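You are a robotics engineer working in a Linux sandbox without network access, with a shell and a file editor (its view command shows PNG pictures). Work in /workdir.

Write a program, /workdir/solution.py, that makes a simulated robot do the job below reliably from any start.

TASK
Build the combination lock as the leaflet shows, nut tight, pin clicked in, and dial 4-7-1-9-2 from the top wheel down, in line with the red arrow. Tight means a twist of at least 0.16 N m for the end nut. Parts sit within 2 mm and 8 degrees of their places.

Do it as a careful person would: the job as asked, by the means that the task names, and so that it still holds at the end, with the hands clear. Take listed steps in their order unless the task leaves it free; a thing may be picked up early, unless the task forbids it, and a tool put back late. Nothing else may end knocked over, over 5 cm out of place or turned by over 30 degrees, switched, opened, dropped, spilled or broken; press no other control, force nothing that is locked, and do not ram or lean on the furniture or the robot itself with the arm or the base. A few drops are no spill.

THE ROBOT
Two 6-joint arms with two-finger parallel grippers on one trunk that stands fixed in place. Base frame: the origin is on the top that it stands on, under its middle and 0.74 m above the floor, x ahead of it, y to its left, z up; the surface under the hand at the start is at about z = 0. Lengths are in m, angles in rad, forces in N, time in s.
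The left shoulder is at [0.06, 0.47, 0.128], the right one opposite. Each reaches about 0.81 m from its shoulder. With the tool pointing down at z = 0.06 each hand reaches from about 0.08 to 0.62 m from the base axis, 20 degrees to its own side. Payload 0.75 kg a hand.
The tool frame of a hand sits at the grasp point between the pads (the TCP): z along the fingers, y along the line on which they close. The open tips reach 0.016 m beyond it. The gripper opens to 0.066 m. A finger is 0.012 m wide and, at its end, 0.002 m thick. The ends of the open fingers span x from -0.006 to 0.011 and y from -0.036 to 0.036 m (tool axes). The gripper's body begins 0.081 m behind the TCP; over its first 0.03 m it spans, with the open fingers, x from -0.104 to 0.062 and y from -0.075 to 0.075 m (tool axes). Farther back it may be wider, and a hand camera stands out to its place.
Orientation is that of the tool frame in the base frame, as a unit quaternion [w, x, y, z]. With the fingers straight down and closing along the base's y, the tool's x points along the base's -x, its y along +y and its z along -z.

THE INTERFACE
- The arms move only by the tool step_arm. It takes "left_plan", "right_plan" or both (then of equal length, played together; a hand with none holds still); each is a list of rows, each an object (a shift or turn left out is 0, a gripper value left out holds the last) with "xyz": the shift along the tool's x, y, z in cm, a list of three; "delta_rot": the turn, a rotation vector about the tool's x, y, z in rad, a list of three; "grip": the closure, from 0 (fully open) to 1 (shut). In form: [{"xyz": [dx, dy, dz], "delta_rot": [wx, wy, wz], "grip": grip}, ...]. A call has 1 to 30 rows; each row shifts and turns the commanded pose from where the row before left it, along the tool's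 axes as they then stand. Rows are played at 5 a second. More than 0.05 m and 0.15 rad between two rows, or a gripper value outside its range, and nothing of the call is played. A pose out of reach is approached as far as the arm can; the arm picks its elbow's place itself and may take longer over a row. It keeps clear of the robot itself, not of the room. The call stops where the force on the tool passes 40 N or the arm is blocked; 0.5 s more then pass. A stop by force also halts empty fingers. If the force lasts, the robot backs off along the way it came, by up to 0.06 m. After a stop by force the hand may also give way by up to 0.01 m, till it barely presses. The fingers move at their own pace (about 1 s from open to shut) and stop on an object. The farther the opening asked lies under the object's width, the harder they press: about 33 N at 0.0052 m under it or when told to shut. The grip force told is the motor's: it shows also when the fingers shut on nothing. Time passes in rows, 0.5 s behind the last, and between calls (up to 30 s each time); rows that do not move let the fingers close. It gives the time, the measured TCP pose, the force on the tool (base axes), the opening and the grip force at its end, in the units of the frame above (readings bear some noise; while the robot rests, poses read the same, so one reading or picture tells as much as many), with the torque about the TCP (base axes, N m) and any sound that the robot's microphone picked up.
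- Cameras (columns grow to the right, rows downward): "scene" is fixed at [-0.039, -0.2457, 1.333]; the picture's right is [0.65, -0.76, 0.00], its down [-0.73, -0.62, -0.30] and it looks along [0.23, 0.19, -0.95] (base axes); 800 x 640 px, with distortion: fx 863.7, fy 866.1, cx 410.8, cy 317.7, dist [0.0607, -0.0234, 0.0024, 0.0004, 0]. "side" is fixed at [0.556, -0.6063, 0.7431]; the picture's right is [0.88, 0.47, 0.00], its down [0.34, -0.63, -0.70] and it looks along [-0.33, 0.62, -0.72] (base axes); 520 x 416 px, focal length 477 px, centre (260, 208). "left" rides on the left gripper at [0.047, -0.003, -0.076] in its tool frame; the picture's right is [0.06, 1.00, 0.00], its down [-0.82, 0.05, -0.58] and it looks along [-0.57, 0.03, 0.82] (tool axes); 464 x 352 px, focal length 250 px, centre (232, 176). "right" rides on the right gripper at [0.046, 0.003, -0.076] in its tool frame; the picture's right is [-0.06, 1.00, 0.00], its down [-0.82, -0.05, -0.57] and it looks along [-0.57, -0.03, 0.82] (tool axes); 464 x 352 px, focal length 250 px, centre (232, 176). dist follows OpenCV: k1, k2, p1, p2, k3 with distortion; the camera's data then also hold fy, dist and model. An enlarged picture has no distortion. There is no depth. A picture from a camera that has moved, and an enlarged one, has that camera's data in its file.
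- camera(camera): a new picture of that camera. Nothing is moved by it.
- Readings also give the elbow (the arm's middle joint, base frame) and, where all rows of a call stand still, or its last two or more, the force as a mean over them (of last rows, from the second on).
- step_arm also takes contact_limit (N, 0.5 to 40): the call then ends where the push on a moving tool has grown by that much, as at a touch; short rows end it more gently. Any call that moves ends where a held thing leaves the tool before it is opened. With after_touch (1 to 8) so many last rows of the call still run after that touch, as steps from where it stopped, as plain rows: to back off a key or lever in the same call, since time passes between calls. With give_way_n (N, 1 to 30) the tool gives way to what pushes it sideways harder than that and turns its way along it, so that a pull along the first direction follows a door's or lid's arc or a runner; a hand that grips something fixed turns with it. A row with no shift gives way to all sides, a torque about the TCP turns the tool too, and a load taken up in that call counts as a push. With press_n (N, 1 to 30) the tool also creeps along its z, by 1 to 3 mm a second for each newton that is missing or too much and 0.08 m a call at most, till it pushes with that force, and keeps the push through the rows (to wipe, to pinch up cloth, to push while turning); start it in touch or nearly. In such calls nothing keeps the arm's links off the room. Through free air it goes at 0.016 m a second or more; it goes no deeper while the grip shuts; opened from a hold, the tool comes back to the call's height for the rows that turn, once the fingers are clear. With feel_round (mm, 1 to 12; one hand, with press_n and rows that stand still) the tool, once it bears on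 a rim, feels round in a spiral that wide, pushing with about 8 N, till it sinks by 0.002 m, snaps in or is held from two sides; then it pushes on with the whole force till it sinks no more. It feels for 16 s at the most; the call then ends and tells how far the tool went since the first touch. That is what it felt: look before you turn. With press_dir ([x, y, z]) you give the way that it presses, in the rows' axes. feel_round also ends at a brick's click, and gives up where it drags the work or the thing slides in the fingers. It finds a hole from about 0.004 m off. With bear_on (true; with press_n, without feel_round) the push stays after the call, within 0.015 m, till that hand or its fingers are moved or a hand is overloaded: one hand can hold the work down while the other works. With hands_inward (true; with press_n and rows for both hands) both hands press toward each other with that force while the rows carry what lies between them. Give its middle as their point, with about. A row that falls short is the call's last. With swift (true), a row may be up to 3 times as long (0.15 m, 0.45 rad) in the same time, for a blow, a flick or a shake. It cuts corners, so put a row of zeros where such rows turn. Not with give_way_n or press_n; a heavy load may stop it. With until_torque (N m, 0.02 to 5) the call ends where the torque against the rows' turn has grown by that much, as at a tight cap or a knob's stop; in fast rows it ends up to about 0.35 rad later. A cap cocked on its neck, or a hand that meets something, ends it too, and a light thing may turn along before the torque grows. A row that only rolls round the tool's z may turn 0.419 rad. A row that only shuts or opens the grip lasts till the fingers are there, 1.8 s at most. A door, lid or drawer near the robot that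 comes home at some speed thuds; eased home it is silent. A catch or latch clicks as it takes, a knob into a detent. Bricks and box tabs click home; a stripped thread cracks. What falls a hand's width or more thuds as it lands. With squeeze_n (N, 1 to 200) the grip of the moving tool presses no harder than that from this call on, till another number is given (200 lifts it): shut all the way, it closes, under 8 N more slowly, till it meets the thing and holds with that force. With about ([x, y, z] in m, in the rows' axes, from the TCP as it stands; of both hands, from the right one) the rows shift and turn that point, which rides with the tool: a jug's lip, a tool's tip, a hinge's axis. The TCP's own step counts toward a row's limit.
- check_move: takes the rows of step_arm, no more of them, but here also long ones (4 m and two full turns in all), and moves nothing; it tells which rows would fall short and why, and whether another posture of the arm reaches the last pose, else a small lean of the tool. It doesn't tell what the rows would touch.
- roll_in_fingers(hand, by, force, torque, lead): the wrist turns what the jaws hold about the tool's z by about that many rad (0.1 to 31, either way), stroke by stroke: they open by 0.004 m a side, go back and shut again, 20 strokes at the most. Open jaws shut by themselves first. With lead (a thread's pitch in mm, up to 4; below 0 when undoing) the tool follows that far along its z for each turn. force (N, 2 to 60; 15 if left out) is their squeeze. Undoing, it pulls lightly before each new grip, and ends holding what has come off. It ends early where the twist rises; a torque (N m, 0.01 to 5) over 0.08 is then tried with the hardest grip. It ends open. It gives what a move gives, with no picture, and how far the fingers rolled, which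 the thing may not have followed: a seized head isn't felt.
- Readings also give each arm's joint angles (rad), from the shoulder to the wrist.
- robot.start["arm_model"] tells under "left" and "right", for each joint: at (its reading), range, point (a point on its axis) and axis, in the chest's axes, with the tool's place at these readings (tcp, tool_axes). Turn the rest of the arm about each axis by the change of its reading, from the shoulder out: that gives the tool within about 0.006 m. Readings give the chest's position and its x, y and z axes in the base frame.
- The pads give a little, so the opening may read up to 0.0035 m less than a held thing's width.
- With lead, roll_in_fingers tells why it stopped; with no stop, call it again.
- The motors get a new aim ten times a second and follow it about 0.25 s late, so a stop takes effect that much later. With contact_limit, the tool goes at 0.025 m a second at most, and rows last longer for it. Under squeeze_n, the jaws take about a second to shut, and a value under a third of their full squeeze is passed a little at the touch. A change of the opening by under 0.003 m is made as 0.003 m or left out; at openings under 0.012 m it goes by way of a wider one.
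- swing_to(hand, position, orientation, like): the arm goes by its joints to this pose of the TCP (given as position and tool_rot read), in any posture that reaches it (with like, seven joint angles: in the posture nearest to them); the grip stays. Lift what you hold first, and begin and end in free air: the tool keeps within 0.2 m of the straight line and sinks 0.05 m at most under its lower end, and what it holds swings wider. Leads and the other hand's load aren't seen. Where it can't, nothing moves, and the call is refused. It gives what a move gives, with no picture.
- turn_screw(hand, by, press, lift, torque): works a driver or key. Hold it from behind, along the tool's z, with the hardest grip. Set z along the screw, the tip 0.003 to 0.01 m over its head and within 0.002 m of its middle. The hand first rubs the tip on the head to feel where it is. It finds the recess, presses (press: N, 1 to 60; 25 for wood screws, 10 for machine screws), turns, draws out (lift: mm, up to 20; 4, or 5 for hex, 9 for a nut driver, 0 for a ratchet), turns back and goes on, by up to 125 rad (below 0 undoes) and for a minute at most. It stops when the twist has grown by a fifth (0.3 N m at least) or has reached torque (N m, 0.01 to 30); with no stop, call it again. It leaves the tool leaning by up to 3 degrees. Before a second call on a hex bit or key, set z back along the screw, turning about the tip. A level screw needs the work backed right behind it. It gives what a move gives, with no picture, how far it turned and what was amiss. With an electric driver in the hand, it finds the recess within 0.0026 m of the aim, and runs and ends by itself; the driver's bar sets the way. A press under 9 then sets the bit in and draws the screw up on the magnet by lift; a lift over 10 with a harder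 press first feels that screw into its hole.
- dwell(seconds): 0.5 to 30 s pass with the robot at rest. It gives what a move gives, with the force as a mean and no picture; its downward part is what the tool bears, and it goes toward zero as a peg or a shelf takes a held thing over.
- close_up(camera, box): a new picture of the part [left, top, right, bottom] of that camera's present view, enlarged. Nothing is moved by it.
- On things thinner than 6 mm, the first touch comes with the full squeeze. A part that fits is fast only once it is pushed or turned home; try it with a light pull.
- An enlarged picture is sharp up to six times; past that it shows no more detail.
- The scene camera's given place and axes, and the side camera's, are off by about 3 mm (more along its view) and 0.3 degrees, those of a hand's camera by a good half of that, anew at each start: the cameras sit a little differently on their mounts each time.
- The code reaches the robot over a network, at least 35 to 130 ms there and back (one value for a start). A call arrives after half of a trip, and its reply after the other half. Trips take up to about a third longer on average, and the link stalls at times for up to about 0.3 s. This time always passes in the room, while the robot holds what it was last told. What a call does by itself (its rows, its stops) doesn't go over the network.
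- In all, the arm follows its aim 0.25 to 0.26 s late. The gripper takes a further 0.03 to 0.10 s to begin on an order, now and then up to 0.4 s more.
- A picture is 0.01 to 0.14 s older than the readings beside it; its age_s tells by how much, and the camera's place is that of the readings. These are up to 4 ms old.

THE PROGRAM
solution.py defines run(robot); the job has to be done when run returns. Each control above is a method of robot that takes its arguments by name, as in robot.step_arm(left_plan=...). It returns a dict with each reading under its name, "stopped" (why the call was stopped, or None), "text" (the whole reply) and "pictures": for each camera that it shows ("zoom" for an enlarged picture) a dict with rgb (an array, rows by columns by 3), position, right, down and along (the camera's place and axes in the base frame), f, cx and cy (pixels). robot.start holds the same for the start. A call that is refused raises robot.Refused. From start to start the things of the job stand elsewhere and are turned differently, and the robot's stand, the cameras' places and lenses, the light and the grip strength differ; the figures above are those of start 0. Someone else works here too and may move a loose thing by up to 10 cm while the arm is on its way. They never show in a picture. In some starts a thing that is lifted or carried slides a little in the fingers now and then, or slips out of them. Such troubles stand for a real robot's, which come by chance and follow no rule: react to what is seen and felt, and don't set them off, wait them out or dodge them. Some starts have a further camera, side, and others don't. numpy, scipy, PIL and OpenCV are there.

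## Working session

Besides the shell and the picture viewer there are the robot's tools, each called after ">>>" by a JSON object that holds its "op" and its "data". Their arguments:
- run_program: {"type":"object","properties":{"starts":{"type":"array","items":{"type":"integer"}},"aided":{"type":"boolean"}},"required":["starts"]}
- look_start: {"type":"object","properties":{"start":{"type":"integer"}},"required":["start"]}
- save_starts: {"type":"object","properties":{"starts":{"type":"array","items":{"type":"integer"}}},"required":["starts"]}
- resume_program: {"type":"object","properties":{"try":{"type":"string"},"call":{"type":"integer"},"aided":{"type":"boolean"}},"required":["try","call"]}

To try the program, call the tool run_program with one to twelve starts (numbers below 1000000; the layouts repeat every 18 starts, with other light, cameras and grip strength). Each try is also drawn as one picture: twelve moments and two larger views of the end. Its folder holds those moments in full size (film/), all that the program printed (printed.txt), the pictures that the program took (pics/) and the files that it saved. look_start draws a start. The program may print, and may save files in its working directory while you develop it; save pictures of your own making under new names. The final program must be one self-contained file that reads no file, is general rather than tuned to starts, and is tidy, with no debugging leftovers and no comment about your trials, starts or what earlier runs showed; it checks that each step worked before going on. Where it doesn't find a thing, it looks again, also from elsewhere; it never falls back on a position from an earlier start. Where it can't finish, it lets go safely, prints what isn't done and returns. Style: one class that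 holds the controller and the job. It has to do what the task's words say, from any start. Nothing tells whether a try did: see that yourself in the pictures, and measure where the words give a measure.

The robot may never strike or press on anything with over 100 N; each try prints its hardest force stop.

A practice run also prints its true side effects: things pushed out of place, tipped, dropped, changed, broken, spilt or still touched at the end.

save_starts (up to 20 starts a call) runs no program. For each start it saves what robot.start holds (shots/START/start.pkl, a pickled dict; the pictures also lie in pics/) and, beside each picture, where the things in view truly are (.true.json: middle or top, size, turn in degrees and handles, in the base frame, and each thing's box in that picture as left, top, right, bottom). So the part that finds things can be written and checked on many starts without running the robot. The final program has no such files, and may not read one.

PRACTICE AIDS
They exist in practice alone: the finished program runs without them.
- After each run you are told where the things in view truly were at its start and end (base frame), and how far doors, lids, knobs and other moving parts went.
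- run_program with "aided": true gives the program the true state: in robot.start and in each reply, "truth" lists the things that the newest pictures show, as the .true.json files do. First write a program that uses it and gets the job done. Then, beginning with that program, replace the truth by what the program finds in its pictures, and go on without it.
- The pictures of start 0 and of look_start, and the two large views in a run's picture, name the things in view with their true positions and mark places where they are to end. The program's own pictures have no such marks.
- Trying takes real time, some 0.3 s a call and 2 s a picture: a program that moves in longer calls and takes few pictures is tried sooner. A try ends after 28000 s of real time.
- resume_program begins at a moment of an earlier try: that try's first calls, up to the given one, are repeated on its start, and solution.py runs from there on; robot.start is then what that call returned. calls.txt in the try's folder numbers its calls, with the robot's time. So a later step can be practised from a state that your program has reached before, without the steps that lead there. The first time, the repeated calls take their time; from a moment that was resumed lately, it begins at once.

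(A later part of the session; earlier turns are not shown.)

View /workdir/runs/058_start239/film.png

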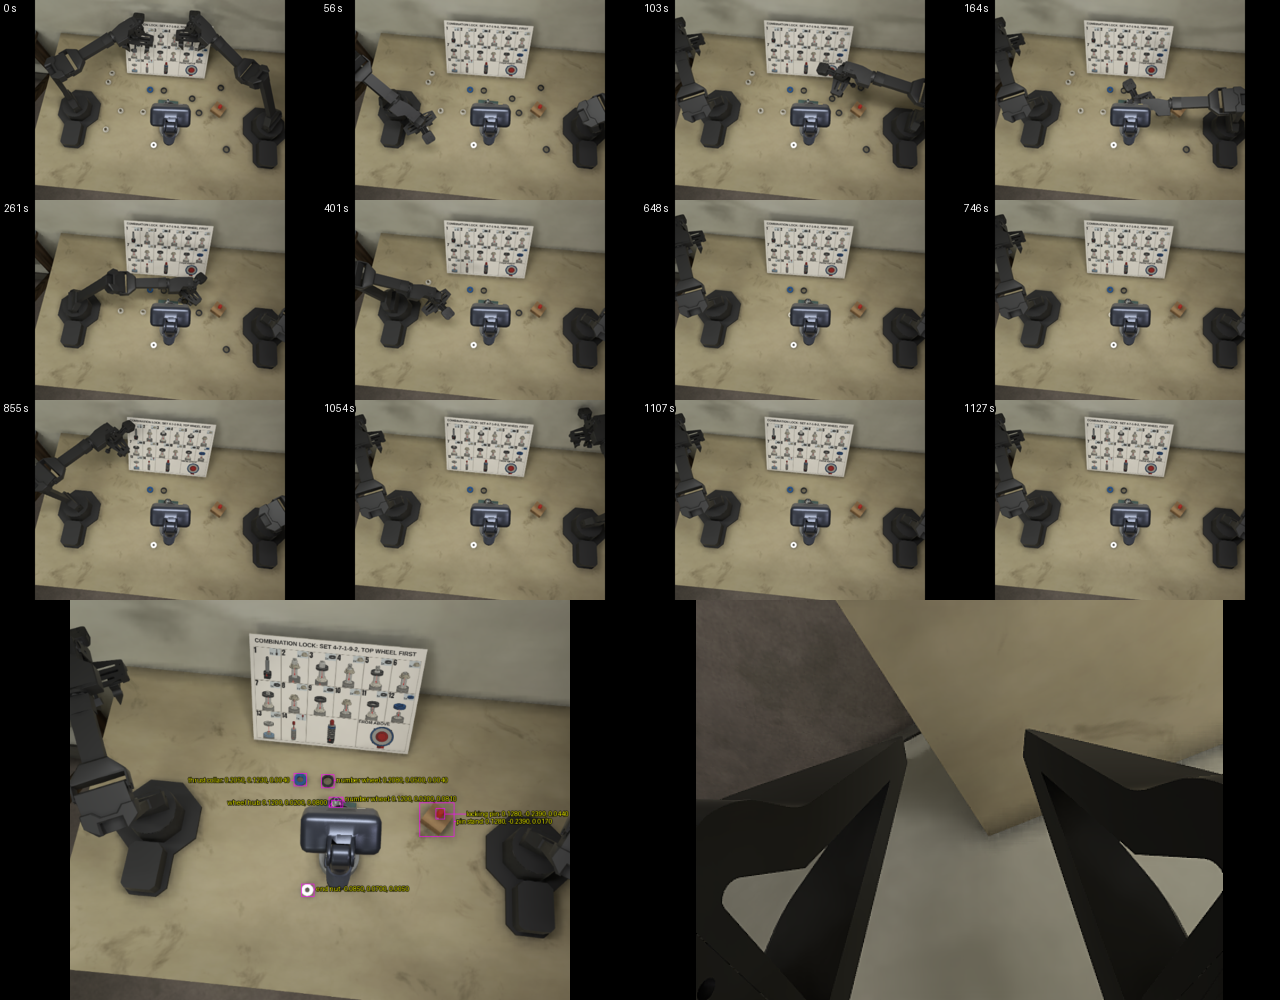

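```bash
cd /workdir && wc -l src/*.py && cat build.sh && sed -n 1,420p src/40_class.py
```

```text
   269 src/10_vis.py
   272 src/20_things.py
   230 src/30_survey.py
    86 src/35_digits.py
  1167 src/40_class.py
  2024 total
#!/bin/bash
# build.sh [test.py]: joins the sources; with an argument, the development tail is added
cd /workdir
if [ -n "$1" ]; then cat src/*.py dev_common.py "$@" > solution.py; else cat src/*.py > solution.py; fi
python3 -c "import ast;ast.parse(open('solution.py').read())"


# ---------------------------------------------------------------- the controller and the job

TRAVEL_HEIGHT = 0.19
TRUNK = ([(x, y, z, 30) for x in (-20, 20) for y in (-20, 20) for z in (0, 26)]
         + [(28 - 0.316 * z, 0, z, 20) for z in range(40, 600, 20)])
DEAD_BAND = np.array([5, 12, 5, 2.5, 1.3, 7]) * 1e-3
LEAST_STEP = np.array([5, 12, 5, 0, 0, 8]) * 1e-3
AWKWARD, RELAY_LEANS = 1.6, (-0.35, -0.55, -0.75, -0.17, 0.0)
PECKS = [(0, 0, 0), (0, 0, 0), (0.9, 0, 0.03), (-0.9, 0, -0.03), (0, 1.2, 0.05), (0, -1.2, -0.05), (0, 0, 0),
         (1.6, 0.8, -0.02), (-1.6, -0.8, 0.02), (0, 0, 0.08), (0, 0, -0.08)]
VIEW_NOISE = np.array([0.2 * MM] * 3 + [0.003] * 3)
WIDE, ENTRY_TIPS, NUT_TIPS = 50.0, 128.0, (106.3, 110.8)
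TIGHT, TIGHT_AIM, ROLL_LAG = 0.16, 0.25, 0.012
DIAL_AIM, DIAL_LIMIT = np.radians(3.2), np.radians(5.5)


class LockBuilder:
    def __init__(self, robot):
        self.robot = robot
        self.arms = [self.make_arm(name) for name in ("left", "right")]
        self.lock = self.leaflet = self.stand = None
        self.loose, self.count, self.first_views = [], 0, {}

    def make_arm(self, name):
        start = self.robot.start
        arm = Record(name=name, chain=make_chain(start["arm_model"][name], start["chest position"]),
                     errors=np.zeros(len(ERROR_SPREAD)), sag=np.zeros(6), sightings=[], held=None, tried=[],
                     put_backs=0, lock=None, knows_lock=False, parked=None, heard="",
                     lens=make_view(start["pictures"][name]))
        self.note(arm, start)
        arm.aim, arm.mount = arm.read, invert(arm.read) @ arm.lens.frame
        return arm

    # ------------------------------------------------------------ moving an arm

    def note(self, arm, reply):
        w, x, y, z = reply[arm.name + "_tool_rot"]
        arm.read = pose(reply[arm.name + "_position"], Rotation.from_quat([x, y, z, w]).as_matrix())
        arm.joints = np.array(reply[arm.name + "_joint angles"])[arm.chain.used]
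        arm.elbow = np.array(reply[arm.name + "_elbow"])
        arm.gap = reply[arm.name + "_finger_gap"] / MM
        arm.force = np.array(reply[arm.name + "_contact_force"])
        arm.torque = -np.dot(reply[arm.name + "_wrist_torque"], arm.read[:3, 2])
        arm.heard += str(reply.get("heard") or "")

    def tool(self, arm, read=None):
        """Where the tool, or a frame that rides with it, truly is."""
        correction = forward(arm.chain, arm.joints, arm.errors)[0] @ invert(forward(arm.chain, arm.joints)[0])
        return correction @ (arm.read if read is None else read)

    def play(self, arm, frames, opening=None, **options):
        """Commands the tool through frames; tells whether it went without a stop."""
        arm.parked = None
        for first in range(0, len(frames), 30):
            rows = plan_rows(arm.aim, frames[first:first + 30])
            if opening is not None:
                rows[0]["grip"] = float(np.clip(1 - opening / FULL_OPENING, 0, 1))
            reply = self.robot.step_arm(**{arm.name + "_plan": rows}, **options)
            self.note(arm, reply)
            arm.aim = frames[first + len(rows) - 1]
            if reply["stopped"] or any("out of reach" in key for key in reply):
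                arm.aim, arm.sag = arm.read, np.zeros(6)
                return False
        return True

    def grip(self, arm, opening):
        self.play(arm, [arm.aim], opening)

    def holds(self, arm):
        if arm.held is None:
            return False
        part = PARTS[arm.held.kind]
        return part.width - 4.5 < arm.gap < (2 * part.radius if arm.held.stray else part.width) + 4.5

    def roll(self, arm, angle, step=0.4, **options):
        """Rolls the tool about its own axis, clockwise as seen from behind; tells whether it went without a stop."""
        count, sag = int(abs(angle) / step) + 1, arm.sag
        free = self.play(arm, [arm.aim @ upright([0, 0, 0], angle * (k + 1) / count) for k in range(count)], **options)
        arm.sag = sag
        return free

    def drive(self, arm, path, opening=None, **options):
        """Leads the joints along path; their aims run ahead by what weight and friction take."""
        start, way, aims = arm.joints, np.zeros(6), []
        for before, joints in zip([start] + path, path):
            way = np.where(abs(joints - before) > 2e-4, np.sign(joints - before), way)
            aims.append(joints + arm.sag + way * DEAD_BAND)
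        if not self.play(arm, [forward(arm.chain, aim)[0] for aim in aims], opening, **options):
            return False
        lead = aims[-1] - arm.joints
        moved = (abs(arm.joints - start) > 0.0015) & (way != 0)
        sag = np.where(moved, lead - way * DEAD_BAND, np.clip(arm.sag, lead - DEAD_BAND, lead + DEAD_BAND))
        arm.sag = np.clip(arm.sag + (0.5 if len(path) < 6 else 0.8) * (sag - arm.sag), -0.06, 0.06)
        return True

    def steer(self, arm, goal, pace=0.015, **options):
        """One straight move to goal; stiff joints that would barely move rest, and the wrist makes up for them."""
        here, residue = self.tool(arm), invert(forward(arm.chain, arm.joints)[0]) @ arm.read
        path = [arm.joints]
        for frame in straight(here, offset(goal, here), pace):
            path.append(inverse(arm.chain, frame @ invert(residue), path[-1], arm.errors))
            if path[-1] is None:
                return False
        change = path[-1] - arm.joints
        tool, jacobian = forward(arm.chain, path[-1], arm.errors)
        climbing = abs(goal[2, 3] - here[2, 3]) > 1.5 * MM
        resting = (abs(change) < LEAST_STEP) & ~(climbing & (abs(jacobian[2] * change) > 0.9 * MM))
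        point = (FINGERTIPS if arm.held is None else arm.held.frame)[:3, 3]
        jacobian[:3] += np.cross(jacobian[3:].T, tool[:3, :3] @ point).T
        jacobian *= np.array([1, 1, 0.3, 0.02, 0.02, 0.05])[:, None]
        instead = -change * resting
        instead[~resting] = np.linalg.lstsq(jacobian[:, ~resting], -jacobian @ instead, rcond=None)[0]
        return self.drive(arm, [joints + instead * k / (len(path) - 1) for k, joints in enumerate(path)][1:], **options)

    def settle(self, arm, goal, within=0.6 * MM, tries=6):
        """Brings the tool sideways onto goal, at the height that it has."""
        for _ in range(tries):
            miss = self.miss(arm, goal)
            if np.linalg.norm(miss[:2]) < within and abs(miss[3:]).max() < 0.025:
                return True
            self.steer(arm, lift(goal, -miss[2]))
        return False

    def miss(self, arm, goal):
        """What lies between the tool and goal, at the held part or else at the fingertips."""
        point = pose((FINGERTIPS if arm.held is None else arm.held.frame)[:3, 3])
        return offset(goal @ point, self.tool(arm) @ point)

    def lower(self, arm, goal, stride=0.012, patience=4.5 * MM):
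        """Goes down to goal until it is there or lags by more than patience; gives the height left."""
        height, lag, sag = -self.miss(arm, goal)[2], 0.0, arm.sag
        while height > 1.6 * MM and lag < patience and (arm.held is None or self.holds(arm)):
            step = min(stride, height)
            if not self.steer(arm, lift(goal, height - step), pace=stride / 2):
                break
            before, height = height, -self.miss(arm, goal)[2]
            if before - height > 0.5 * step:
                lag, sag = 0.0, arm.sag
            else:
                lag += step - (before - height)
        arm.sag = sag
        return -self.miss(arm, goal)[2]

    def rise(self, arm, height):
        """Goes straight up by at least height, as far as the arm reaches."""
        start = self.tool(arm)
        for _ in range(3 if height else 0):
            extra = height + 3 * MM
            while extra > 4 * MM and stretch(arm.chain, lift(start, extra)) > 0.985:
                extra -= 3 * MM
            self.steer(arm, lift(start, extra), pace=0.012)
            if self.tool(arm)[2, 3] > start[2, 3] + min(height, extra - 3 * MM) - 2 * MM:
                break

    # ------------------------------------------------------------ keeping clear

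    def lock_top(self):
        """How high (mm) the lock stands, or may stand while the pin is not known to be elsewhere."""
        about = self.loose + [arm.held for arm in self.arms if arm.held is not None]
        if self.count == len(STACK):
            return SEATS[-1] + PARTS["pin"].height
        return SPINDLE_TOP + 50 * (STACK[self.count] == "pin" and all(part.kind != "pin" for part in about))

    def obstacles(self, arm, but=None):
        """What a hand must keep clear of, as balls; whatever is behind the leaflet is a huge one."""
        top, wide = self.lock_top(), SEATS[min(self.count, 11)] + (8 if self.count > 11 else 0)
        groups = [(np.eye(4), TRUNK)]
        if arm.lock is not None:
            groups.append((arm.lock, [(0, 0, z, 18 if z < wide else 9) for z in np.arange(top - 7, 20, -6)]
                           + [(x, y, 10, 13) for x in (-12, 12) for y in (-12, 12)]
                           + [(x, y, 4, 9) for x in (-27, -9, 9, 27) for y in (-45, -27, -9, 9, 27, 45)]))
        if self.leaflet is not None:
            groups.append((self.leaflet, [(193 * s, y, 265 * s, 8) for s in np.linspace(0, 1, 17)
                                          for y in np.linspace(-210, 210, 22)]))
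            groups.append((upright(carry(self.leaflet, [0.185, 0, 0]), yaw_of(self.lock)), [(5e4, 0, 0, 5e4)]))
        if self.stand is not None:
            groups.append((self.stand, [(x, y, 18, 17) for x in (-17, 0, 17) for y in (-17, 0, 17)]))
        for part in self.loose:
            if part is not but:
                ring = [(12 * np.cos(a), 12 * np.sin(a), 4, 6) for a in np.arange(8) * np.pi / 4]
                groups.append((part.frame, [(0, 0, z, 10) for z in (45, 55, 67)] if part.kind == "pin" else ring))
        return np.vstack([np.c_[carry(frame, MM * np.array(balls)[:, :3]), MM * np.array(balls)[:, 3]]
                          for frame, balls in groups])

    def outline_boxes(self, arm):
        middles, halves = hand_boxes(arm.gap)
        if arm.held is None:
            return middles, halves
        part = PARTS[arm.held.kind]
        return (np.vstack([middles, carry(arm.held.frame, [0, 0, part.height / 2 * MM])]),
                np.vstack([halves, MM * np.array([part.radius, part.radius, part.height / 2])]))

    def raised(self, arm, tool, radius, aside):
        """The joints for a high, upright pose toward tool, but turned outward by aside and within radius."""
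        direction = bearing(arm.chain, tool[:3, 3]) + aside * np.sign(arm.chain.shoulder[1])
        radius = min(np.linalg.norm(tool[:2, 3] - arm.chain.shoulder[:2]), radius)
        spot = np.r_[arm.chain.shoulder[:2] + radius * np.array([np.cos(direction), np.sin(direction)]), TRAVEL_HEIGHT]
        for share in (1.0, 0.8):
            yaw = direction + share * wrap(np.arctan2(-tool[0, 1], tool[1, 1]) - direction)
            joints = posture(arm.chain, tool_pose(spot, yaw, 0), arm.errors)
            if joints is not None:
                return joints
        return None

    def route(self, arm, stations):
        """Joint readings, one for each row, through stations."""
        path = [arm.joints]
        for station in stations:
            start = path[-1]
            sweep = np.linalg.norm(forward(arm.chain, (start + station) / 2)[1][:3] @ (station - start))
            turning = np.linalg.norm(forward(arm.chain, (start + station) / 2)[1][3:] @ (station - start))
            count = int(np.ceil(max(sweep / 0.03, turning / 0.1, abs(station - start).max() / 0.13, 1)))
            path += [start + (station - start) * (k + 1) / count for k in range(count)]
        return path[1:]

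    def allowed(self, arm, frames):
        every = -(-len(frames) // 28)
        rows = plan_rows(arm.aim, frames[-2::-every][::-1] + frames[-1:])
        return "every row is in reach" in self.robot.check_move(**{arm.name + "_plan": rows})["text"]

    def ways(self, arm, goal):
        """Paths to goal: those with ample room, the shortest first, and then the tight ones."""
        end, here = posture(arm.chain, goal, arm.errors), self.tool(arm)
        if end is None:
            return
        boxes, balls = self.outline_boxes(arm), self.obstacles(arm)
        wanted = min(0.02, clearance(here, boxes, balls) - 2 * MM, clearance(goal, boxes, balls) - 2 * MM)
        floor = min(here[2, 3], goal[2, 3]) - 5 * MM
        over = [posture(arm.chain, lift(frame, 0.04), arm.errors) if stretch(arm.chain, lift(frame, 0.04)) < 0.975
                else None for frame in (here, goal)]
        detours = ([over[0], self.raised(arm, here, radius, aside), self.raised(arm, goal, radius, aside), over[1]]
                   for aside in (0, 0.1, 0.2) for radius in (0.48, 0.38, 0.28, 0.53))
        tight = []
        for way in itertools.chain([[], over], detours):
            path = self.route(arm, [station for station in way if station is not None] + [end])
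            tools = [forward(arm.chain, joints, arm.errors)[0] for joints in path]
            room = min(clearance(tool, boxes, balls) for tool in tools)
            lack = max(wanted - room, floor - min(tool[2, 3] for tool in tools))
            if lack <= 0:
                yield path
            elif room > min(wanted, 0):
                tight.append((lack, path))
        yield from (path for _, path in sorted(tight, key=lambda option: option[0]))

    def travel(self, arm, goal, opening=None, descent=0.0):
        """Goes to goal by a clear way, if it may descend from there; tells whether it did.

        Where a way is cut short, it goes back along it and tries the next."""
        start, holding = arm.joints, self.holds(arm)
        for path in itertools.islice(self.ways(arm, goal), 6):
            frames = [forward(arm.chain, joints + arm.sag)[0] for joints in path]
            if self.allowed(arm, frames + [lift(frames[-1], -descent)] * (descent > 0)):
                if self.drive(arm, [(arm.joints + path[0]) / 2] + path + path[-1:], opening):
                    return True
                reached = np.argmin(np.linalg.norm(path - arm.joints, axis=1))
                if self.holds(arm) != holding or not self.drive(arm, path[:reached][::-1] + [start]):
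                    break
        return False

    def park(self, arm, swing=0.45):
        """Folds the arm back beside its shoulder, turned outward by swing."""
        if arm.parked == swing:
            return
        self.back_out(arm)
        directions = [swing * np.sign(arm.chain.shoulder[1])]
        if self.leaflet is None:
            directions.insert(0, bearing(arm.chain, arm.read[:3, 3]))
        for direction in directions:
            spot = arm.chain.shoulder[:2] + 0.2 * np.array([np.cos(direction), np.sin(direction)])
            if not self.travel(arm, tool_pose(np.r_[spot, 0.23], direction, 0)):
                raise RuntimeError("the %s arm finds no free way back" % arm.name)
        arm.parked = swing

    def make_room(self, arm):
        for other in self.arms:
            if other is not arm and other.parked is None:
                self.park(other)

    # ------------------------------------------------------------ hand cameras and what they teach about the arm

    def look(self, arm, target, extent):
        """A hand's picture of what lies within extent of target; the fingers are masked."""
        arm.lens.frame = self.tool(arm, arm.read @ arm.mount) @ nudge(np.eye(4), arm.errors[12:])
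        depth = carry(invert(arm.lens.frame), target)[2]
        half = arm.lens.size / 2 * np.clip(extent / depth * arm.lens.focal[1] / (arm.lens.size[1] / 2), 0.25, 1)
        middle = np.clip(project(arm.lens, target), half, arm.lens.size - half)
        box = np.r_[middle - half, middle + half].round().tolist()
        view = make_view(self.robot.close_up(camera=arm.name, box=box)["pictures"]["zoom"])
        arm.read = view.frame @ invert(arm.mount)
        view.joints, view.mount = arm.joints, invert(forward(arm.chain, arm.joints)[0]) @ view.frame
        self.place_view(arm, view)
        for side in (1, -1):
            hide(view, carry(view.tool, finger_corners(arm.gap, side)))
        return view

    def place_view(self, arm, view):
        camera = forward(arm.chain, view.joints, arm.errors)[0] @ view.mount
        view.frame, view.tool = camera @ nudge(np.eye(4), arm.errors[12:]), camera @ invert(arm.mount)

    def learn(self, arm, view, fit, truth, spread):
        """Takes in that the thing of fit is at truth ("lock", "tool" or a pose) and refits the arm's errors."""
        local = invert(view.frame) @ fit.frame
        noise = fit.covariance + np.diag(VIEW_NOISE ** 2 + np.square(spread))
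        arm.sightings.append(Record(joints=view.joints, mount=view.mount, local=local, truth=truth,
                                    weight=np.linalg.inv(noise)))
        prior = np.r_[ERROR_SPREAD, 0.002, 0.002, 0.03] ** -2
        for sweep in range(3):
            drift = np.zeros(3) if arm.lock is None else offset(arm.lock, self.lock)[[0, 1, 5]]
            information, pull = np.diag(prior), -prior * np.r_[arm.errors, drift]
            for sighting in arm.sightings:
                miss, rows = self.explain(arm, sighting)
                fresh = sweep == 0 and sighting is arm.sightings[-1] and len(arm.sightings) < 8
                trust = 1 if fresh else 1 / (1 + miss @ sighting.weight @ miss / 30)
                information += trust * rows.T @ sighting.weight @ rows
                pull += trust * rows.T @ sighting.weight @ miss
            step = np.linalg.solve(information, pull)
            arm.errors = arm.errors + step[:-3]
            if arm.lock is not None:
                arm.lock = nudge(arm.lock, np.r_[step[-3:-1], 0, 0, 0, step[-1]])
        self.place_view(arm, view)
        return view.frame @ local

    def explain(self, arm, sighting):
        """How far a sighting is from the truth, and how that changes with the errors and the lock's place."""
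        tool, jacobian = forward(arm.chain, sighting.joints, arm.errors)
        camera = tool @ sighting.mount @ nudge(np.eye(4), arm.errors[12:])
        seen, axes = camera @ sighting.local, camera[:3, :3]
        rows = np.zeros((6, len(arm.errors) + 3))
        rows[:3, 12:15], rows[3:, 15:18] = axes, axes
        rows[:3, 15:18] = np.cross(axes.T, seen[:3, 3] - camera[:3, 3]).T
        if isinstance(sighting.truth, str) and sighting.truth == "tool":
            return offset(tool @ sighting.mount @ invert(arm.mount), seen), rows
        rows[:, :6] = jacobian
        rows[:3, :6] += np.cross(jacobian[3:].T, seen[:3, 3] - tool[:3, 3]).T
        rows[:, 6:9] = rows[:, [1, 2, 4]] * jacobian[2, [1, 2, 4]]
        rows[:3, 9:12] = np.eye(3)
        if isinstance(sighting.truth, str):
            rows[[0, 1, 5], [18, 19, 20]] = -1
            return offset(arm.lock, seen), rows
        return offset(sighting.truth, seen), rows

    def sight_fingers(self, arm):
        view = self.look(arm, carry(self.tool(arm), [0, 0, 0]), 0.06)
        view.free[:] = 1
        shape = fingers_shape(arm.gap)
        start, _ = search_shape(view, shape, [view.tool], 0.005, 1)
        fit = fit_shape([view], shape, start, [0.003] * 3 + [0.004] * 3, view.tool)
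        if fit.support > 0.5:
            self.learn(arm, view, fit, "tool", [0.3 * MM] * 3 + [0.01] * 3)

    def hide_held(self, arm, view):
        if arm.held is not None:
            part = PARTS[arm.held.kind]
            cylinders = [(9, 48, 75), (3.5, 0, 48)] if arm.held.kind == "pin" else [(part.radius, 0, part.height)]
            for radius, z0, z1 in cylinders:
                rims = np.vstack([circle(radius, z0, 16), circle(radius, z1, 16)])
                hide(view, carry(view.tool @ arm.held.frame, rims[:, :3]))

    def sight_lock(self, arm, view, reach=0.0, more=0):
        """Finds the lock in a hand's view; gives its pose as that view shows it, or None."""
        shape, start = lock_shape(self.count + more), arm.lock
        if reach:
            guesses = [nudge(start, np.r_[0, 0, z, 0, 0, yaw]) for z in np.linspace(-reach, reach, 7) / 2
                       for yaw in np.linspace(-3 * reach, 3 * reach, 7)]
            start, _ = search_shape(view, shape, guesses, reach, 3)
        fit = fit_shape([view], shape, start, LOOSE_FIT, widths=(10, 8, 6, 5, 4, 3, 2, 2) if reach else (6, 4, 3, 2, 2))
        if fit.support < 0.55 or fit.count < 30:
            return None
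        seen = self.learn(arm, view, fit, "lock", np.zeros(6))
        return fit_shape([view], shape, seen, [0.6 * MM] * 3 + [0.004] * 3, arm.lock, (3, 2, 2)).frame

    def visit_lock(self, arm, yaw, lean, back, height):
        """Brings the hand over the lock, leaning it farther where the arm is too short."""
        self.back_out(arm)
        facing = bearing(arm.chain, arm.lock[:3, 3])
        for more in (0, 0.15, 0.3, 0.45, 0.6):
            heading = facing + yaw * np.sign(facing) * (1 - more)
            spot = arm.lock[:3, 3] + [-back * np.cos(heading), -back * np.sin(heading), height]
            goal = tool_pose(spot, heading, lean - more)
            if stretch(arm.chain, goal) < 0.97:
                return self.travel(arm, goal)
        return False

    def learn_lock(self, arm):
        """Looks at the lock from several sides, which tells the arm's errors."""
        seen, extra = 0, (self.lock_top() - SPINDLE_TOP) * MM
        for yaw, lean, back, height in ((0, -0.25, 0.03, 0.17), (-0.9, -0.1, 0.015, 0.145), (0.6, -0.2, 0.015, 0.145),
                                        (0, -0.7, 0.04, 0.13), (-0.4, 0, 0.0, 0.135), (0.3, -0.4, 0.05, 0.15)):
            if seen < 5 and self.visit_lock(arm, yaw, lean, back, height + extra):
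                view = self.look(arm, carry(arm.lock, [0, 0, 0.05]), 0.09 if seen else 0.13)
                seen += self.sight_lock(arm, view, 0.012 if seen else 0.04) is not None
        arm.knows_lock = seen > 1

    def take_over(self, arm):
        """Clears the way for arm to work at the lock; tells whether it knows its way there."""
        self.make_room(arm)
        if not arm.knows_lock:
            self.learn_lock(arm)
        return arm.knows_lock

    def stretch_at_lock(self, arm):
        return stretch(arm.chain, self.straddle_pose(arm, ENTRY_TIPS))

    def arm_for_lock(self):
        arm = min(self.arms, key=self.stretch_at_lock)
        if not (self.take_over(arm) or self.take_over(arm)):
            raise RuntimeError("the %s hand's camera does not find the lock" % arm.name)
        return arm

    def sight_mounted(self, arm):
        """The height (mm) of the next part on the spindle, or None; unless it is at its seat, seen from three sides."""
        height, above = None, (self.lock_top() + 25) * MM
        for stance in (None, (-0.4, -0.3, 0.03), (0.4, -0.45, 0.04)):
            if self.visit_lock(arm, *stance, above) if stance else self.on_axis(arm, FINGERTIPS, 200):
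                view = self.look(arm, carry(arm.lock, [0, 0, 0.09 if self.count > 10 else 0.06]), 0.065)
                lock = self.sight_lock(arm, view, more=1)
                height = find_mounted(view, arm.lock if lock is None else lock, self.count) or height
            if self.seated(height):
```

```bash
cd /workdir && sed -n 420,820p src/40_class.py
```

```text
            if self.seated(height):
                break
        return height

    def seated(self, height):
        return height is not None and abs(height - SEATS[self.count]) < SEATED

    def sight_part(self, arm, part):
        """Finds a loose part from above it and notes its pose; tells whether it was there."""
        kind, reach = PARTS[part.kind], 0.035 if len(arm.sightings) < 3 else 0.02
        if part.stray:
            return self.sight_stray(arm, part, reach)
        view = self.look(arm, carry(part.frame, [0, 0, 0.8 * kind.height * MM]), reach + 0.025)
        yaws = np.arange(12) * np.pi / 12 if part.kind == "hub" else [0]
        guesses = [nudge(part.frame, np.r_[0, 0, z, 0, 0, yaw])
                   for yaw in yaws for z in np.linspace(-reach, reach, 5) / 2.5]
        start, _ = search_shape(view, kind.shape, guesses, reach)
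        fit = fit_shape([view], kind.shape, start, LOOSE_FIT)
        if fit.support < (0.45 if part.kind == "pin" else 0.55) or fit.frame[2, 2] < 0.96:
            return part.kind != "pin" and self.sight_stray(arm, part, reach)
        level = part.frame[2, 3]
        truth = upright(np.r_[part.frame[:2, 3], level], yaw_of(fit.frame))
        place = 0.003 if part.surveyed else 0.1
        seen = self.learn(arm, view, fit, truth, [place, place, 0.2 * MM, 0.004, 0.004, 1])
        flat, spread = upright(np.r_[seen[:2, 3], level], yaw_of(seen)), [0.01, 0.01, 0.5 * MM, 0.005, 0.005, 0.2]
        part.frame = fit_shape([view], kind.shape, seen, spread, flat, (3, 2, 2)).frame
        if part.kind == "wheel":
            view = self.look(arm, part.frame[:3, 3], 0.02)
        part.frame = side_up(view, part, part.frame)
        part.surveyed, part.stray = False, part.frame[2, 2] < 0
        if not part.stray:
            part.frame = upright(np.r_[part.frame[:2, 3], level], yaw_of(part.frame))
        return True

    def sight_stray(self, arm, part, reach):
        """Finds a part that does not stand upright and notes its pose; tells whether it was there."""
        spot = waist(part.kind, part.frame)
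        view = self.look(arm, spot, reach + (0.04 if part.kind == "pin" else 0.025))
        frame = best_fit(fit_stray(view, part.kind, spot, reach), 0.45 if part.kind == "pin" else 0.55)
        if frame is not None:
            part.surveyed, part.stray = False, True
            part.frame = side_up(view, part, frame)
        return frame is not None

    def sight_held(self, arm):
        """Measures how the part sits in the fingers; tells whether it is there."""
        if not self.holds(arm):
            return False
        kind = PARTS[arm.held.kind]
        middle = carry(self.tool(arm) @ arm.held.frame, [0, 0, kind.height / 2 * MM])
        view = self.look(arm, middle, 0.035 if arm.held.kind != "pin" else 0.05)
        axes = np.kron(np.eye(2), view.tool[:3, :3])
        spread = axes @ np.diag(np.square([0.003, 0.7 * MM, 0.003, 0.015, 0.08, 0.1])) @ axes.T
        known, shape = view.tool @ arm.held.frame, kind.shape
        place = carry(invert(arm.lock), known[:3, 3]) / MM
        on_spindle = np.hypot(*place[:2]) < 8 and place[2] < SPINDLE_TOP - 9
        if on_spindle:
            shape = threaded(shape, place[2])
        fit = fit_shape([view], shape, known, spread)
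        if fit.support < (0.45 if on_spindle else 0.7):
            guesses = [nudge(known, axes @ np.r_[0, 0, z, 0, tilt, 0])
                       for z in (-0.004, 0, 0.004) for tilt in (-0.3, 0, 0.3)]
            start, _ = search_shape(view, shape, guesses, 0.012)
            other = fit_shape([view], shape, start, 4 * spread)
            fit = other if other.support > fit.support + 0.05 else fit
        if fit.support < (0.4 if on_spindle else 0.45):
            return False
        arm.held.frame = invert(view.tool) @ (turned_to_digits(view, fit.frame, True) if arm.held.kind == "wheel"
                                              else fit.frame)
        return True

    # ------------------------------------------------------------ picking and placing

    def grasp_pose(self, part, yaw, lean):
        corner = 5 * abs(np.sin(lean))
        if part.stray:
            middle = waist(part.kind, part.frame)
            depth = middle[2] - max(underside(part.kind, part.frame), 0) - (1.2 + corner) * MM
            return tool_pose(middle, yaw, lean) @ pose([0, 0, min(depth / np.cos(lean), 5 * MM)])
        tips = (PARTS[part.kind].tips + corner) * MM
        return tool_pose(carry(part.frame, [0, 0, tips]), yaw, lean, 0.5 if part.kind == "nut" else PAD_X)

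    def strain(self, arm, tool, above=0.04):
        """How awkward a pose is for the arm; infinite where it is out of reach."""
        need = max(stretch(arm.chain, tool), stretch(arm.chain, lift(tool, above)))
        twist = abs(wrap(np.arctan2(-tool[0, 1], tool[1, 1]) - bearing(arm.chain, tool[:3, 3])))
        if need > 0.975 or need < 0.3 or twist > 2.8:
            return np.inf
        return 30 * max(need - 0.93, 0) + 0.08 * twist ** 2

    def reaches(self, arm, tool, bent):
        """Whether the arm has a posture for a pose, with the wrist well bent if that is asked."""
        joints = posture(arm.chain, tool, arm.errors)
        return joints is not None and (joints[4] > 0.4 or not bent)

    def mounting_turn(self, arm, hold, keyed=True):
        """The best turn of a part held so about the lock's axis, and how awkward mounting it then is."""
        turns = np.arange(24) * np.pi / 12
        if keyed and STACK[self.count] in KEYED:
            turns = [0, np.pi] if STACK[self.count] == "hub" else [MOUNTED[self.count // 2]]
        options = []
        for angle in turns:
            tool = arm.lock @ upright([0, 0, (SPINDLE_TOP + 4) * MM], angle) @ invert(hold)
            aside = wrap(np.arctan2(-tool[0, 1], tool[1, 1]) - 0.8 * bearing(arm.chain, arm.lock[:3, 3]))
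            options.append((self.strain(arm, tool, 0.012) + 0.5 * aside ** 2, angle))
        return min(options)[::-1]

    def lean_cost(self, part, hold, lean, to_mount):
        """What speaks against a lean. A stray part is taken across its axis, so that leaning back rights it."""
        if not part.stray:
            return 2 * abs(lean) if to_mount else 4 * abs(lean + 0.4)
        release, tilt = righting(hold, part.kind == "pin" and not to_mount)
        if abs(hold[1, 2]) > 0.1 or to_mount and (part.kind != "pin" or abs(tilt) > 0.1):
            return np.inf
        return 8 * tilt ** 2 + lean ** 2 + release ** 2

    def plan_grasp(self, arm, part, to_mount):
        """The best way for arm to take part: its cost and the tool's pose, or None."""
        boxes, balls, options = hand_boxes(opening_for(part)), self.obstacles(arm, but=part), []
        keyed = part.kind == "hub" or part.kind == "wheel" and not part.surveyed
        heights = (0.008 * part.stray, 0.02, 0.04)
        for lean in STRAY_LEANS if part.stray else PARTS[part.kind].leans if to_mount else RELAY_LEANS:
            mounting = None
            for yaw in np.arange(36) * np.pi / 18:
                tool = self.grasp_pose(part, yaw, lean)
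                cost = (self.strain(arm, tool, 0.06 if part.kind == "pin" else 0.04)
                        + self.lean_cost(part, invert(tool) @ part.frame, lean, to_mount))
                if not np.isfinite(cost):
                    continue
                if to_mount and (mounting is None or keyed):
                    mounting = self.mounting_turn(arm, invert(tool) @ part.frame, keyed)[1]
                cost += mounting if to_mount else 0
                cost += sum(penalty for other, penalty in arm.tried
                            if np.linalg.norm(offset(tool, other) * [20, 20, 20, 3, 3, 3]) < 1)
                if np.isfinite(cost):
                    room = min(clearance(lift(tool, height), boxes, balls) for height in heights)
                    if room > (-3 if part.stray else 2) * MM:
                        options.append((cost + 150 * max(0.012 - room, 0), tool))
        for cost, tool in sorted(options, key=lambda option: option[0]):
            if self.reaches(arm, tool, part.stray):
                return Record(cost=cost, tool=tool, arm=arm, part=part)
        return None

    def best_grasp(self, kind, to_mount):
        """The cheapest grasp of a part of that kind, if possible of one that a hand has seen.

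        The nut is left to an arm that reaches the lock with ease; an arm that had to put a part back gives way."""
        enough = max(0.88, min(map(self.stretch_at_lock, self.arms))) if kind == "nut" and to_mount else np.inf
        parts = [part for part in self.loose if part.kind == kind]
        plans = [self.plan_grasp(arm, part, to_mount) for arm in self.arms if self.stretch_at_lock(arm) <= enough
                 for part in [part for part in parts if not part.surveyed] or parts]
        return min((plan for plan in plans if plan is not None),
                   key=lambda plan: plan.cost + 4 * plan.arm.put_backs * (not to_mount), default=None)

    def hover(self, arm, part, to_mount):
        """Brings the open hand over a part for the best grasp that the robot allows; gives that plan, or None."""
        for _ in range(30):
            plan, height = self.plan_grasp(arm, part, to_mount), 0.06 if len(arm.sightings) < 3 else 0.035
            if plan is None:
                break
            while stretch(arm.chain, lift(plan.tool, height)) > 0.975:
                height -= 0.004
            if self.travel(arm, lift(plan.tool, height), opening_for(part) + 8, height + 0.012):
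                return plan
            arm.tried.append((plan.tool, np.inf))
        return None

    def pick(self, arm, part, to_mount):
        """Takes a loose part and lifts it; tells whether the hand holds it."""
        for _ in range(3):
            plan, planned, practised = self.hover(arm, part, to_mount), part.frame, len(arm.sightings) > 2
            if plan is None or not self.sight_part(arm, part):
                return False
            shift, twist = waist(part.kind, part.frame) - waist(part.kind, planned), offset(part.frame, planned)[5]
            turned = (to_mount and part.kind in KEYED and abs(wrap(twist, KEYED[part.kind])) > 0.3
                      or part.frame[:3, 2] @ planned[:3, 2] < 0.99)
            if practised and np.linalg.norm(shift) < 0.012 and not turned:
                break
        goal = nudge(plan.tool, np.r_[shift, 0, 0, 0])
        arm.tried.append((goal, 1.0))
        self.steer(arm, lift(goal, 0.016), opening=opening_for(part))
        self.settle(arm, goal, 1.2 * MM)
        if self.lower(arm, lift(goal, -0.6 * MM), 0.009, 0.011) > (0.012 if part.stray else 0.004):
            self.rise(arm, 0.03)
            return False
        if not self.take(arm, part):
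            self.let_go(arm, 0.035)
            return False
        self.loose = [other for other in self.loose if other is not part]
        self.rise(arm, 0.045 if part.kind == "pin" else 0.035)
        return self.holds(arm) if part.stray and not to_mount else self.sight_held(arm)

    def take(self, arm, part):
        """Shuts the fingers on a part; tells whether they hold it."""
        self.grip(arm, 0)
        hold = invert(self.tool(arm)) @ part.frame
        hold[1, 3] -= waist(part.kind, hold)[1]
        arm.held = Record(kind=part.kind, stray=part.stray, frame=hold, origin=part.frame)
        return self.holds(arm)

    def let_go(self, arm, rise):
        self.grip(arm, opening_for(arm.held))
        arm.held = None
        self.rise(arm, rise)

    def free_spots(self, arm):
        """Poses in which arm can lay down what it holds, first those that it is best mounted from."""
        balls, boxes, options = self.obstacles(arm), hand_boxes(opening_for(arm.held)), []
        low, kind, stray = balls[balls[:, 2] < 0.1], arm.held.kind, arm.held.stray
        nearer = min(self.arms, key=self.stretch_at_lock)
        for spot in (np.array([x, y, 0]) for x in np.arange(0.08, 0.5, 0.02) for y in np.arange(-0.3, 0.31, 0.02)):
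            room = np.min(np.linalg.norm(low[:, :2] - spot[:2], axis=1) - low[:, 3])
            ahead = laid(arm.held, spot, bearing(arm.chain, spot))
            cost = (self.strain(nearer, tool_pose(spot, bearing(nearer.chain, spot), 0), 0.06)
                    + self.strain(arm, ahead @ invert(arm.held.frame)) + 40 * max(0.07 - room, 0))
            if room > 0.033 and np.isfinite(cost):
                options.append((cost + 0.5 * np.linalg.norm(spot - self.lock[:3, 3]), ahead))
        found = []
        for rank, (cost, ahead) in enumerate(sorted(options, key=lambda option: option[0])):
            for angle in sorted(np.linspace(-2.4, 2.4, 13) if stray else np.linspace(-0.8, 0.8, 5), key=abs):
                frame = nudge(ahead, np.r_[0, 0, 0, 0, 0, angle])
                tool = frame @ invert(arm.held.frame)
                if (np.isfinite(self.strain(arm, tool)) and self.reaches(arm, tool, stray)
                        and min(clearance(lift(tool, height), boxes, balls) for height in (0, 0.02, 0.04)) > 0.012):
                    then = (make_part(kind, frame, stray=True) if kind == "pin"
                            else make_part(kind, upright(frame[:3, 3] * [1, 1, 0], yaw_of(frame)), stray))
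                    plan = self.plan_grasp(nearer, then, True)
                    if plan is not None:
                        found.append((cost + plan.cost, frame))
                        break
            if len(found) == 5 or found and rank >= min(24, len(options) - 1):
                yield min(found, key=lambda option: option[0])[1]
                found = []

    def lay_down(self, arm):
        """Lays the held part on a free spot of the table, or else puts it back; tells whether it did."""
        origin, to_stand = arm.held.origin, arm.held.kind == "pin" and not arm.held.stray
        spots = [] if to_stand else itertools.islice(self.free_spots(arm), 20)
        for spot in itertools.chain(spots, [origin] * int(to_stand or origin[2, 3] < 0.03), [None]):
            if spot is None or not self.holds(arm):
                return False
            if self.travel(arm, lift(spot, 0.04 if to_stand else 0.03) @ invert(arm.held.frame)) and self.holds(arm):
                break
        arm.put_backs += spot is origin
        if not arm.held.stray:
            self.sight_held(arm)
        goal = spot @ invert(arm.held.frame)
        self.lower(arm, goal if arm.held.stray else lift(goal, 0.004))
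        if not arm.held.stray:
            self.lower(arm, lift(goal, -0.007), 0.005)
            there = self.tool(arm) @ arm.held.frame
            self.loose.append(make_part(arm.held.kind, upright(np.r_[there[:2, 3], spot[2, 3]], yaw_of(there)), False))
        elif arm.held.kind == "pin":
            self.loose.append(make_part("pin", spot, False, True))
        self.let_go(arm, 0.035)
        return True

    def fetch(self, kind):
        """Gets a part into a hand that can mount it, by way of a free spot if need be; gives that arm, or None."""
        plan = self.best_grasp(kind, True)
        if kind == "wheel" and plan is not None and plan.cost <= AWKWARD:  # its digits decide how it is best taken
            if not (self.take_over(plan.arm) and self.hover(plan.arm, plan.part, True)
                    and self.sight_part(plan.arm, plan.part)):
                return None
            plan = self.best_grasp(kind, True)
        if plan is None or plan.cost > AWKWARD and kind != "pin":
            relay = self.best_grasp(kind, False)
            if relay is not None and (kind != "pin" or relay.part.stray):
                self.make_room(relay.arm)
                if not (self.pick(relay.arm, relay.part, False) and self.lay_down(relay.arm)):
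                    return None
                plan = self.best_grasp(kind, True)
        if plan is None or not self.take_over(plan.arm):
            return None
        if self.pick(plan.arm, plan.part, True):
            return plan.arm
        upset = kind != "pin" and plan.part.stray and plan.arm.held is None
        return self.fetch(kind) if upset else None

    # ------------------------------------------------------------ the hand round the spindle

    def straddle_pose(self, arm, tips, twist=0.0, back=0.0):
        """The tool on the lock's axis, its fingertips at that height (mm), rolled clockwise by twist."""
        heading = bearing(arm.chain, arm.lock[:3, 3])
        spot = carry(arm.lock, [0, 0, tips * MM]) - back * np.array([np.cos(heading), np.sin(heading), 0])
        return tool_pose(spot, heading - twist, 0, 0)

    def twist(self, arm):
        return yaw_of(invert(self.straddle_pose(arm, 0)) @ self.tool(arm))

    def roll_to(self, arm, twist, step=0.4, **options):
        change, lead = twist - self.twist(arm), yaw_of(invert(arm.read) @ arm.aim)
        return self.roll(arm, change - lead + np.sign(change) * ROLL_LAG, step, **options)

    def on_axis(self, arm, frame, below):
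        """The height (mm) of a frame that rides with the tool, if it is at the spindle and below that; else None."""
        place = carry(invert(arm.lock) @ self.tool(arm), frame[:3, 3]) / MM
        return place[2] if np.hypot(*place[:2]) < 20 and place[2] < below else None

    def straddle(self, arm):
        """Brings the open hand round the spindle from the side."""
        if self.on_axis(arm, FINGERTIPS, ENTRY_TIPS + 5) is None or self.tool(arm)[2, 2] > -0.995:
            self.back_out(arm)
            if not self.travel(arm, self.straddle_pose(arm, ENTRY_TIPS, back=0.05), WIDE):
                raise RuntimeError("the %s arm finds no way to the lock" % arm.name)
            self.steer(arm, self.straddle_pose(arm, ENTRY_TIPS), 0.01)
        if arm.gap < WIDE - 10:
            self.grip(arm, WIDE)

    def back_out(self, arm):
        """Takes the hand, and what it holds, clear of the spindle."""
        if arm.lock is None:
            return
        lowest = self.on_axis(arm, FINGERTIPS if arm.held is None else arm.held.frame, SPINDLE_TOP + 5)
        if lowest is not None:
            self.rise(arm, (SPINDLE_TOP + 10 - lowest) * MM)
        if arm.held is None and self.on_axis(arm, FINGERTIPS, self.lock_top() + 3) is not None:
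            tool = self.tool(arm)
            slot = unit(tool[:3, 0] * [1, 1, 0])
            homeward = slot * np.sign(slot @ (arm.chain.shoulder - tool[:3, 3]))
            self.steer(arm, nudge(tool, np.r_[0.05 * homeward, 0, 0, 0]), 0.01)

    def roll_room(self, arm, tips):
        """The least and the greatest twist that the hand round the spindle has room for."""
        boxes, balls, ends = hand_boxes(WIDE), self.obstacles(arm), []
        balls = balls[np.linalg.norm(balls[:, :2] - arm.lock[:2, 3], axis=1) > 0.06]
        for way in (-1, 1):
            twists = [0.3 * way]
            for twist in way * np.arange(0.4, 2.55, 0.1):
                if min(clearance(self.straddle_pose(arm, z, twist), boxes, balls) for z in (tips, ENTRY_TIPS)) < 0.012:
                    break
                twists.append(twist)
            while len(twists) > 3:
                angles = np.linspace(0.1, 1, 10) * (twists[-1] - self.twist(arm))
                if self.allowed(arm, [arm.aim @ upright([0, 0, 0], angle) for angle in angles]):
                    break
                del twists[-3:]
            ends.append(twists[-1])
        return ends

    def surround(self, arm, twist, low, high, pad_x=0.0):
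        """Centres the open hand on the spindle at that twist, its tips between two heights; tells whether it did."""
        self.settle(arm, self.straddle_pose(arm, high, self.twist(arm)), 2 * MM)
        self.roll_to(arm, twist)
        goal = self.straddle_pose(arm, (low + high) / 2, twist) @ pose([-pad_x * MM, 0, 0])
        if self.miss(arm, goal)[2] < -6 * MM:
            self.settle(arm, goal, 1.5 * MM)
            self.lower(arm, goal)
        for attempt in range(12):
            miss = self.miss(arm, goal)
            level = abs(miss[2]) < (high - low) / 2 * MM
            if level and np.hypot(*miss[:2]) < (0.9 if attempt < 6 else 1.6) * MM and abs(miss[3:]).max() < 0.03:
                return True
            self.steer(arm, lift(goal, -miss[2] * level))
        return False

    def retake(self, arm, height):
        """Takes hold of the next part where it hangs on the spindle."""
        kind = STACK[self.count]
        self.straddle(arm)
        self.surround(arm, 0.0, height + PARTS[kind].tips - 0.5, height + PARTS[kind].tips + 4)
        if not self.take(arm, make_part(kind, arm.lock @ upright([0, 0, height * MM]))):
            self.let_go(arm, 0.0)

    # ------------------------------------------------------------ building

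    def aim_at_lock(self, arm, angle, height):
        """Looks at the held part and the lock; gives the tool's pose for the part at height on the spindle."""
        view = self.look(arm, carry(arm.lock, [0, 0, 0.06]), 0.065)
        if not self.sight_held(arm):
            return None
        self.hide_held(arm, view)
        lock = self.sight_lock(arm, view)
        return (arm.lock if lock is None else lock) @ upright([0, 0, height * MM], angle) @ invert(arm.held.frame)

    def pass_rim(self, arm, angle, rim, depth):
        """Gets the held part past an edge at height rim by depth (mm), feeling for the way with small offsets."""
        for x, y, twist in PECKS:
            goal = self.aim_at_lock(arm, angle + twist * (arm.held.kind == "hub"), rim)
            if goal is None:
                return False
            goal = nudge(goal, np.r_[arm.lock[:3, :3] @ [x * MM, y * MM, 0], 0, 0, 0])
            if self.settle(arm, goal, 1.5 * MM):
                self.lower(arm, lift(goal, 3.5 * MM))
                self.settle(arm, goal, 0.7 * MM, 4)
                if self.lower(arm, lift(goal, -depth * MM), 0.005) < (depth - min(depth / 2, 3.5)) * MM:
                    return True
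            self.rise(arm, 7 * MM)
        return False

    def enter(self, arm, depth):
        """Carries the held part over the spindle and past its top; gives the part's turn about it, or None."""
        self.back_out(arm)
        angle, _ = self.mounting_turn(arm, arm.held.frame)
        over = arm.lock @ upright([0, 0, (SPINDLE_TOP + 12) * MM], angle) @ invert(arm.held.frame)
        beside = nudge(over, np.r_[0.04 * unit((arm.chain.shoulder - arm.lock[:3, 3]) * [1, 1, 0]), 0, 0, 0])
        if not self.travel(arm, beside):
            return None
        for _ in range(3):
            if self.miss(arm, beside)[2] > 2.5 * MM:
                self.steer(arm, beside)
```

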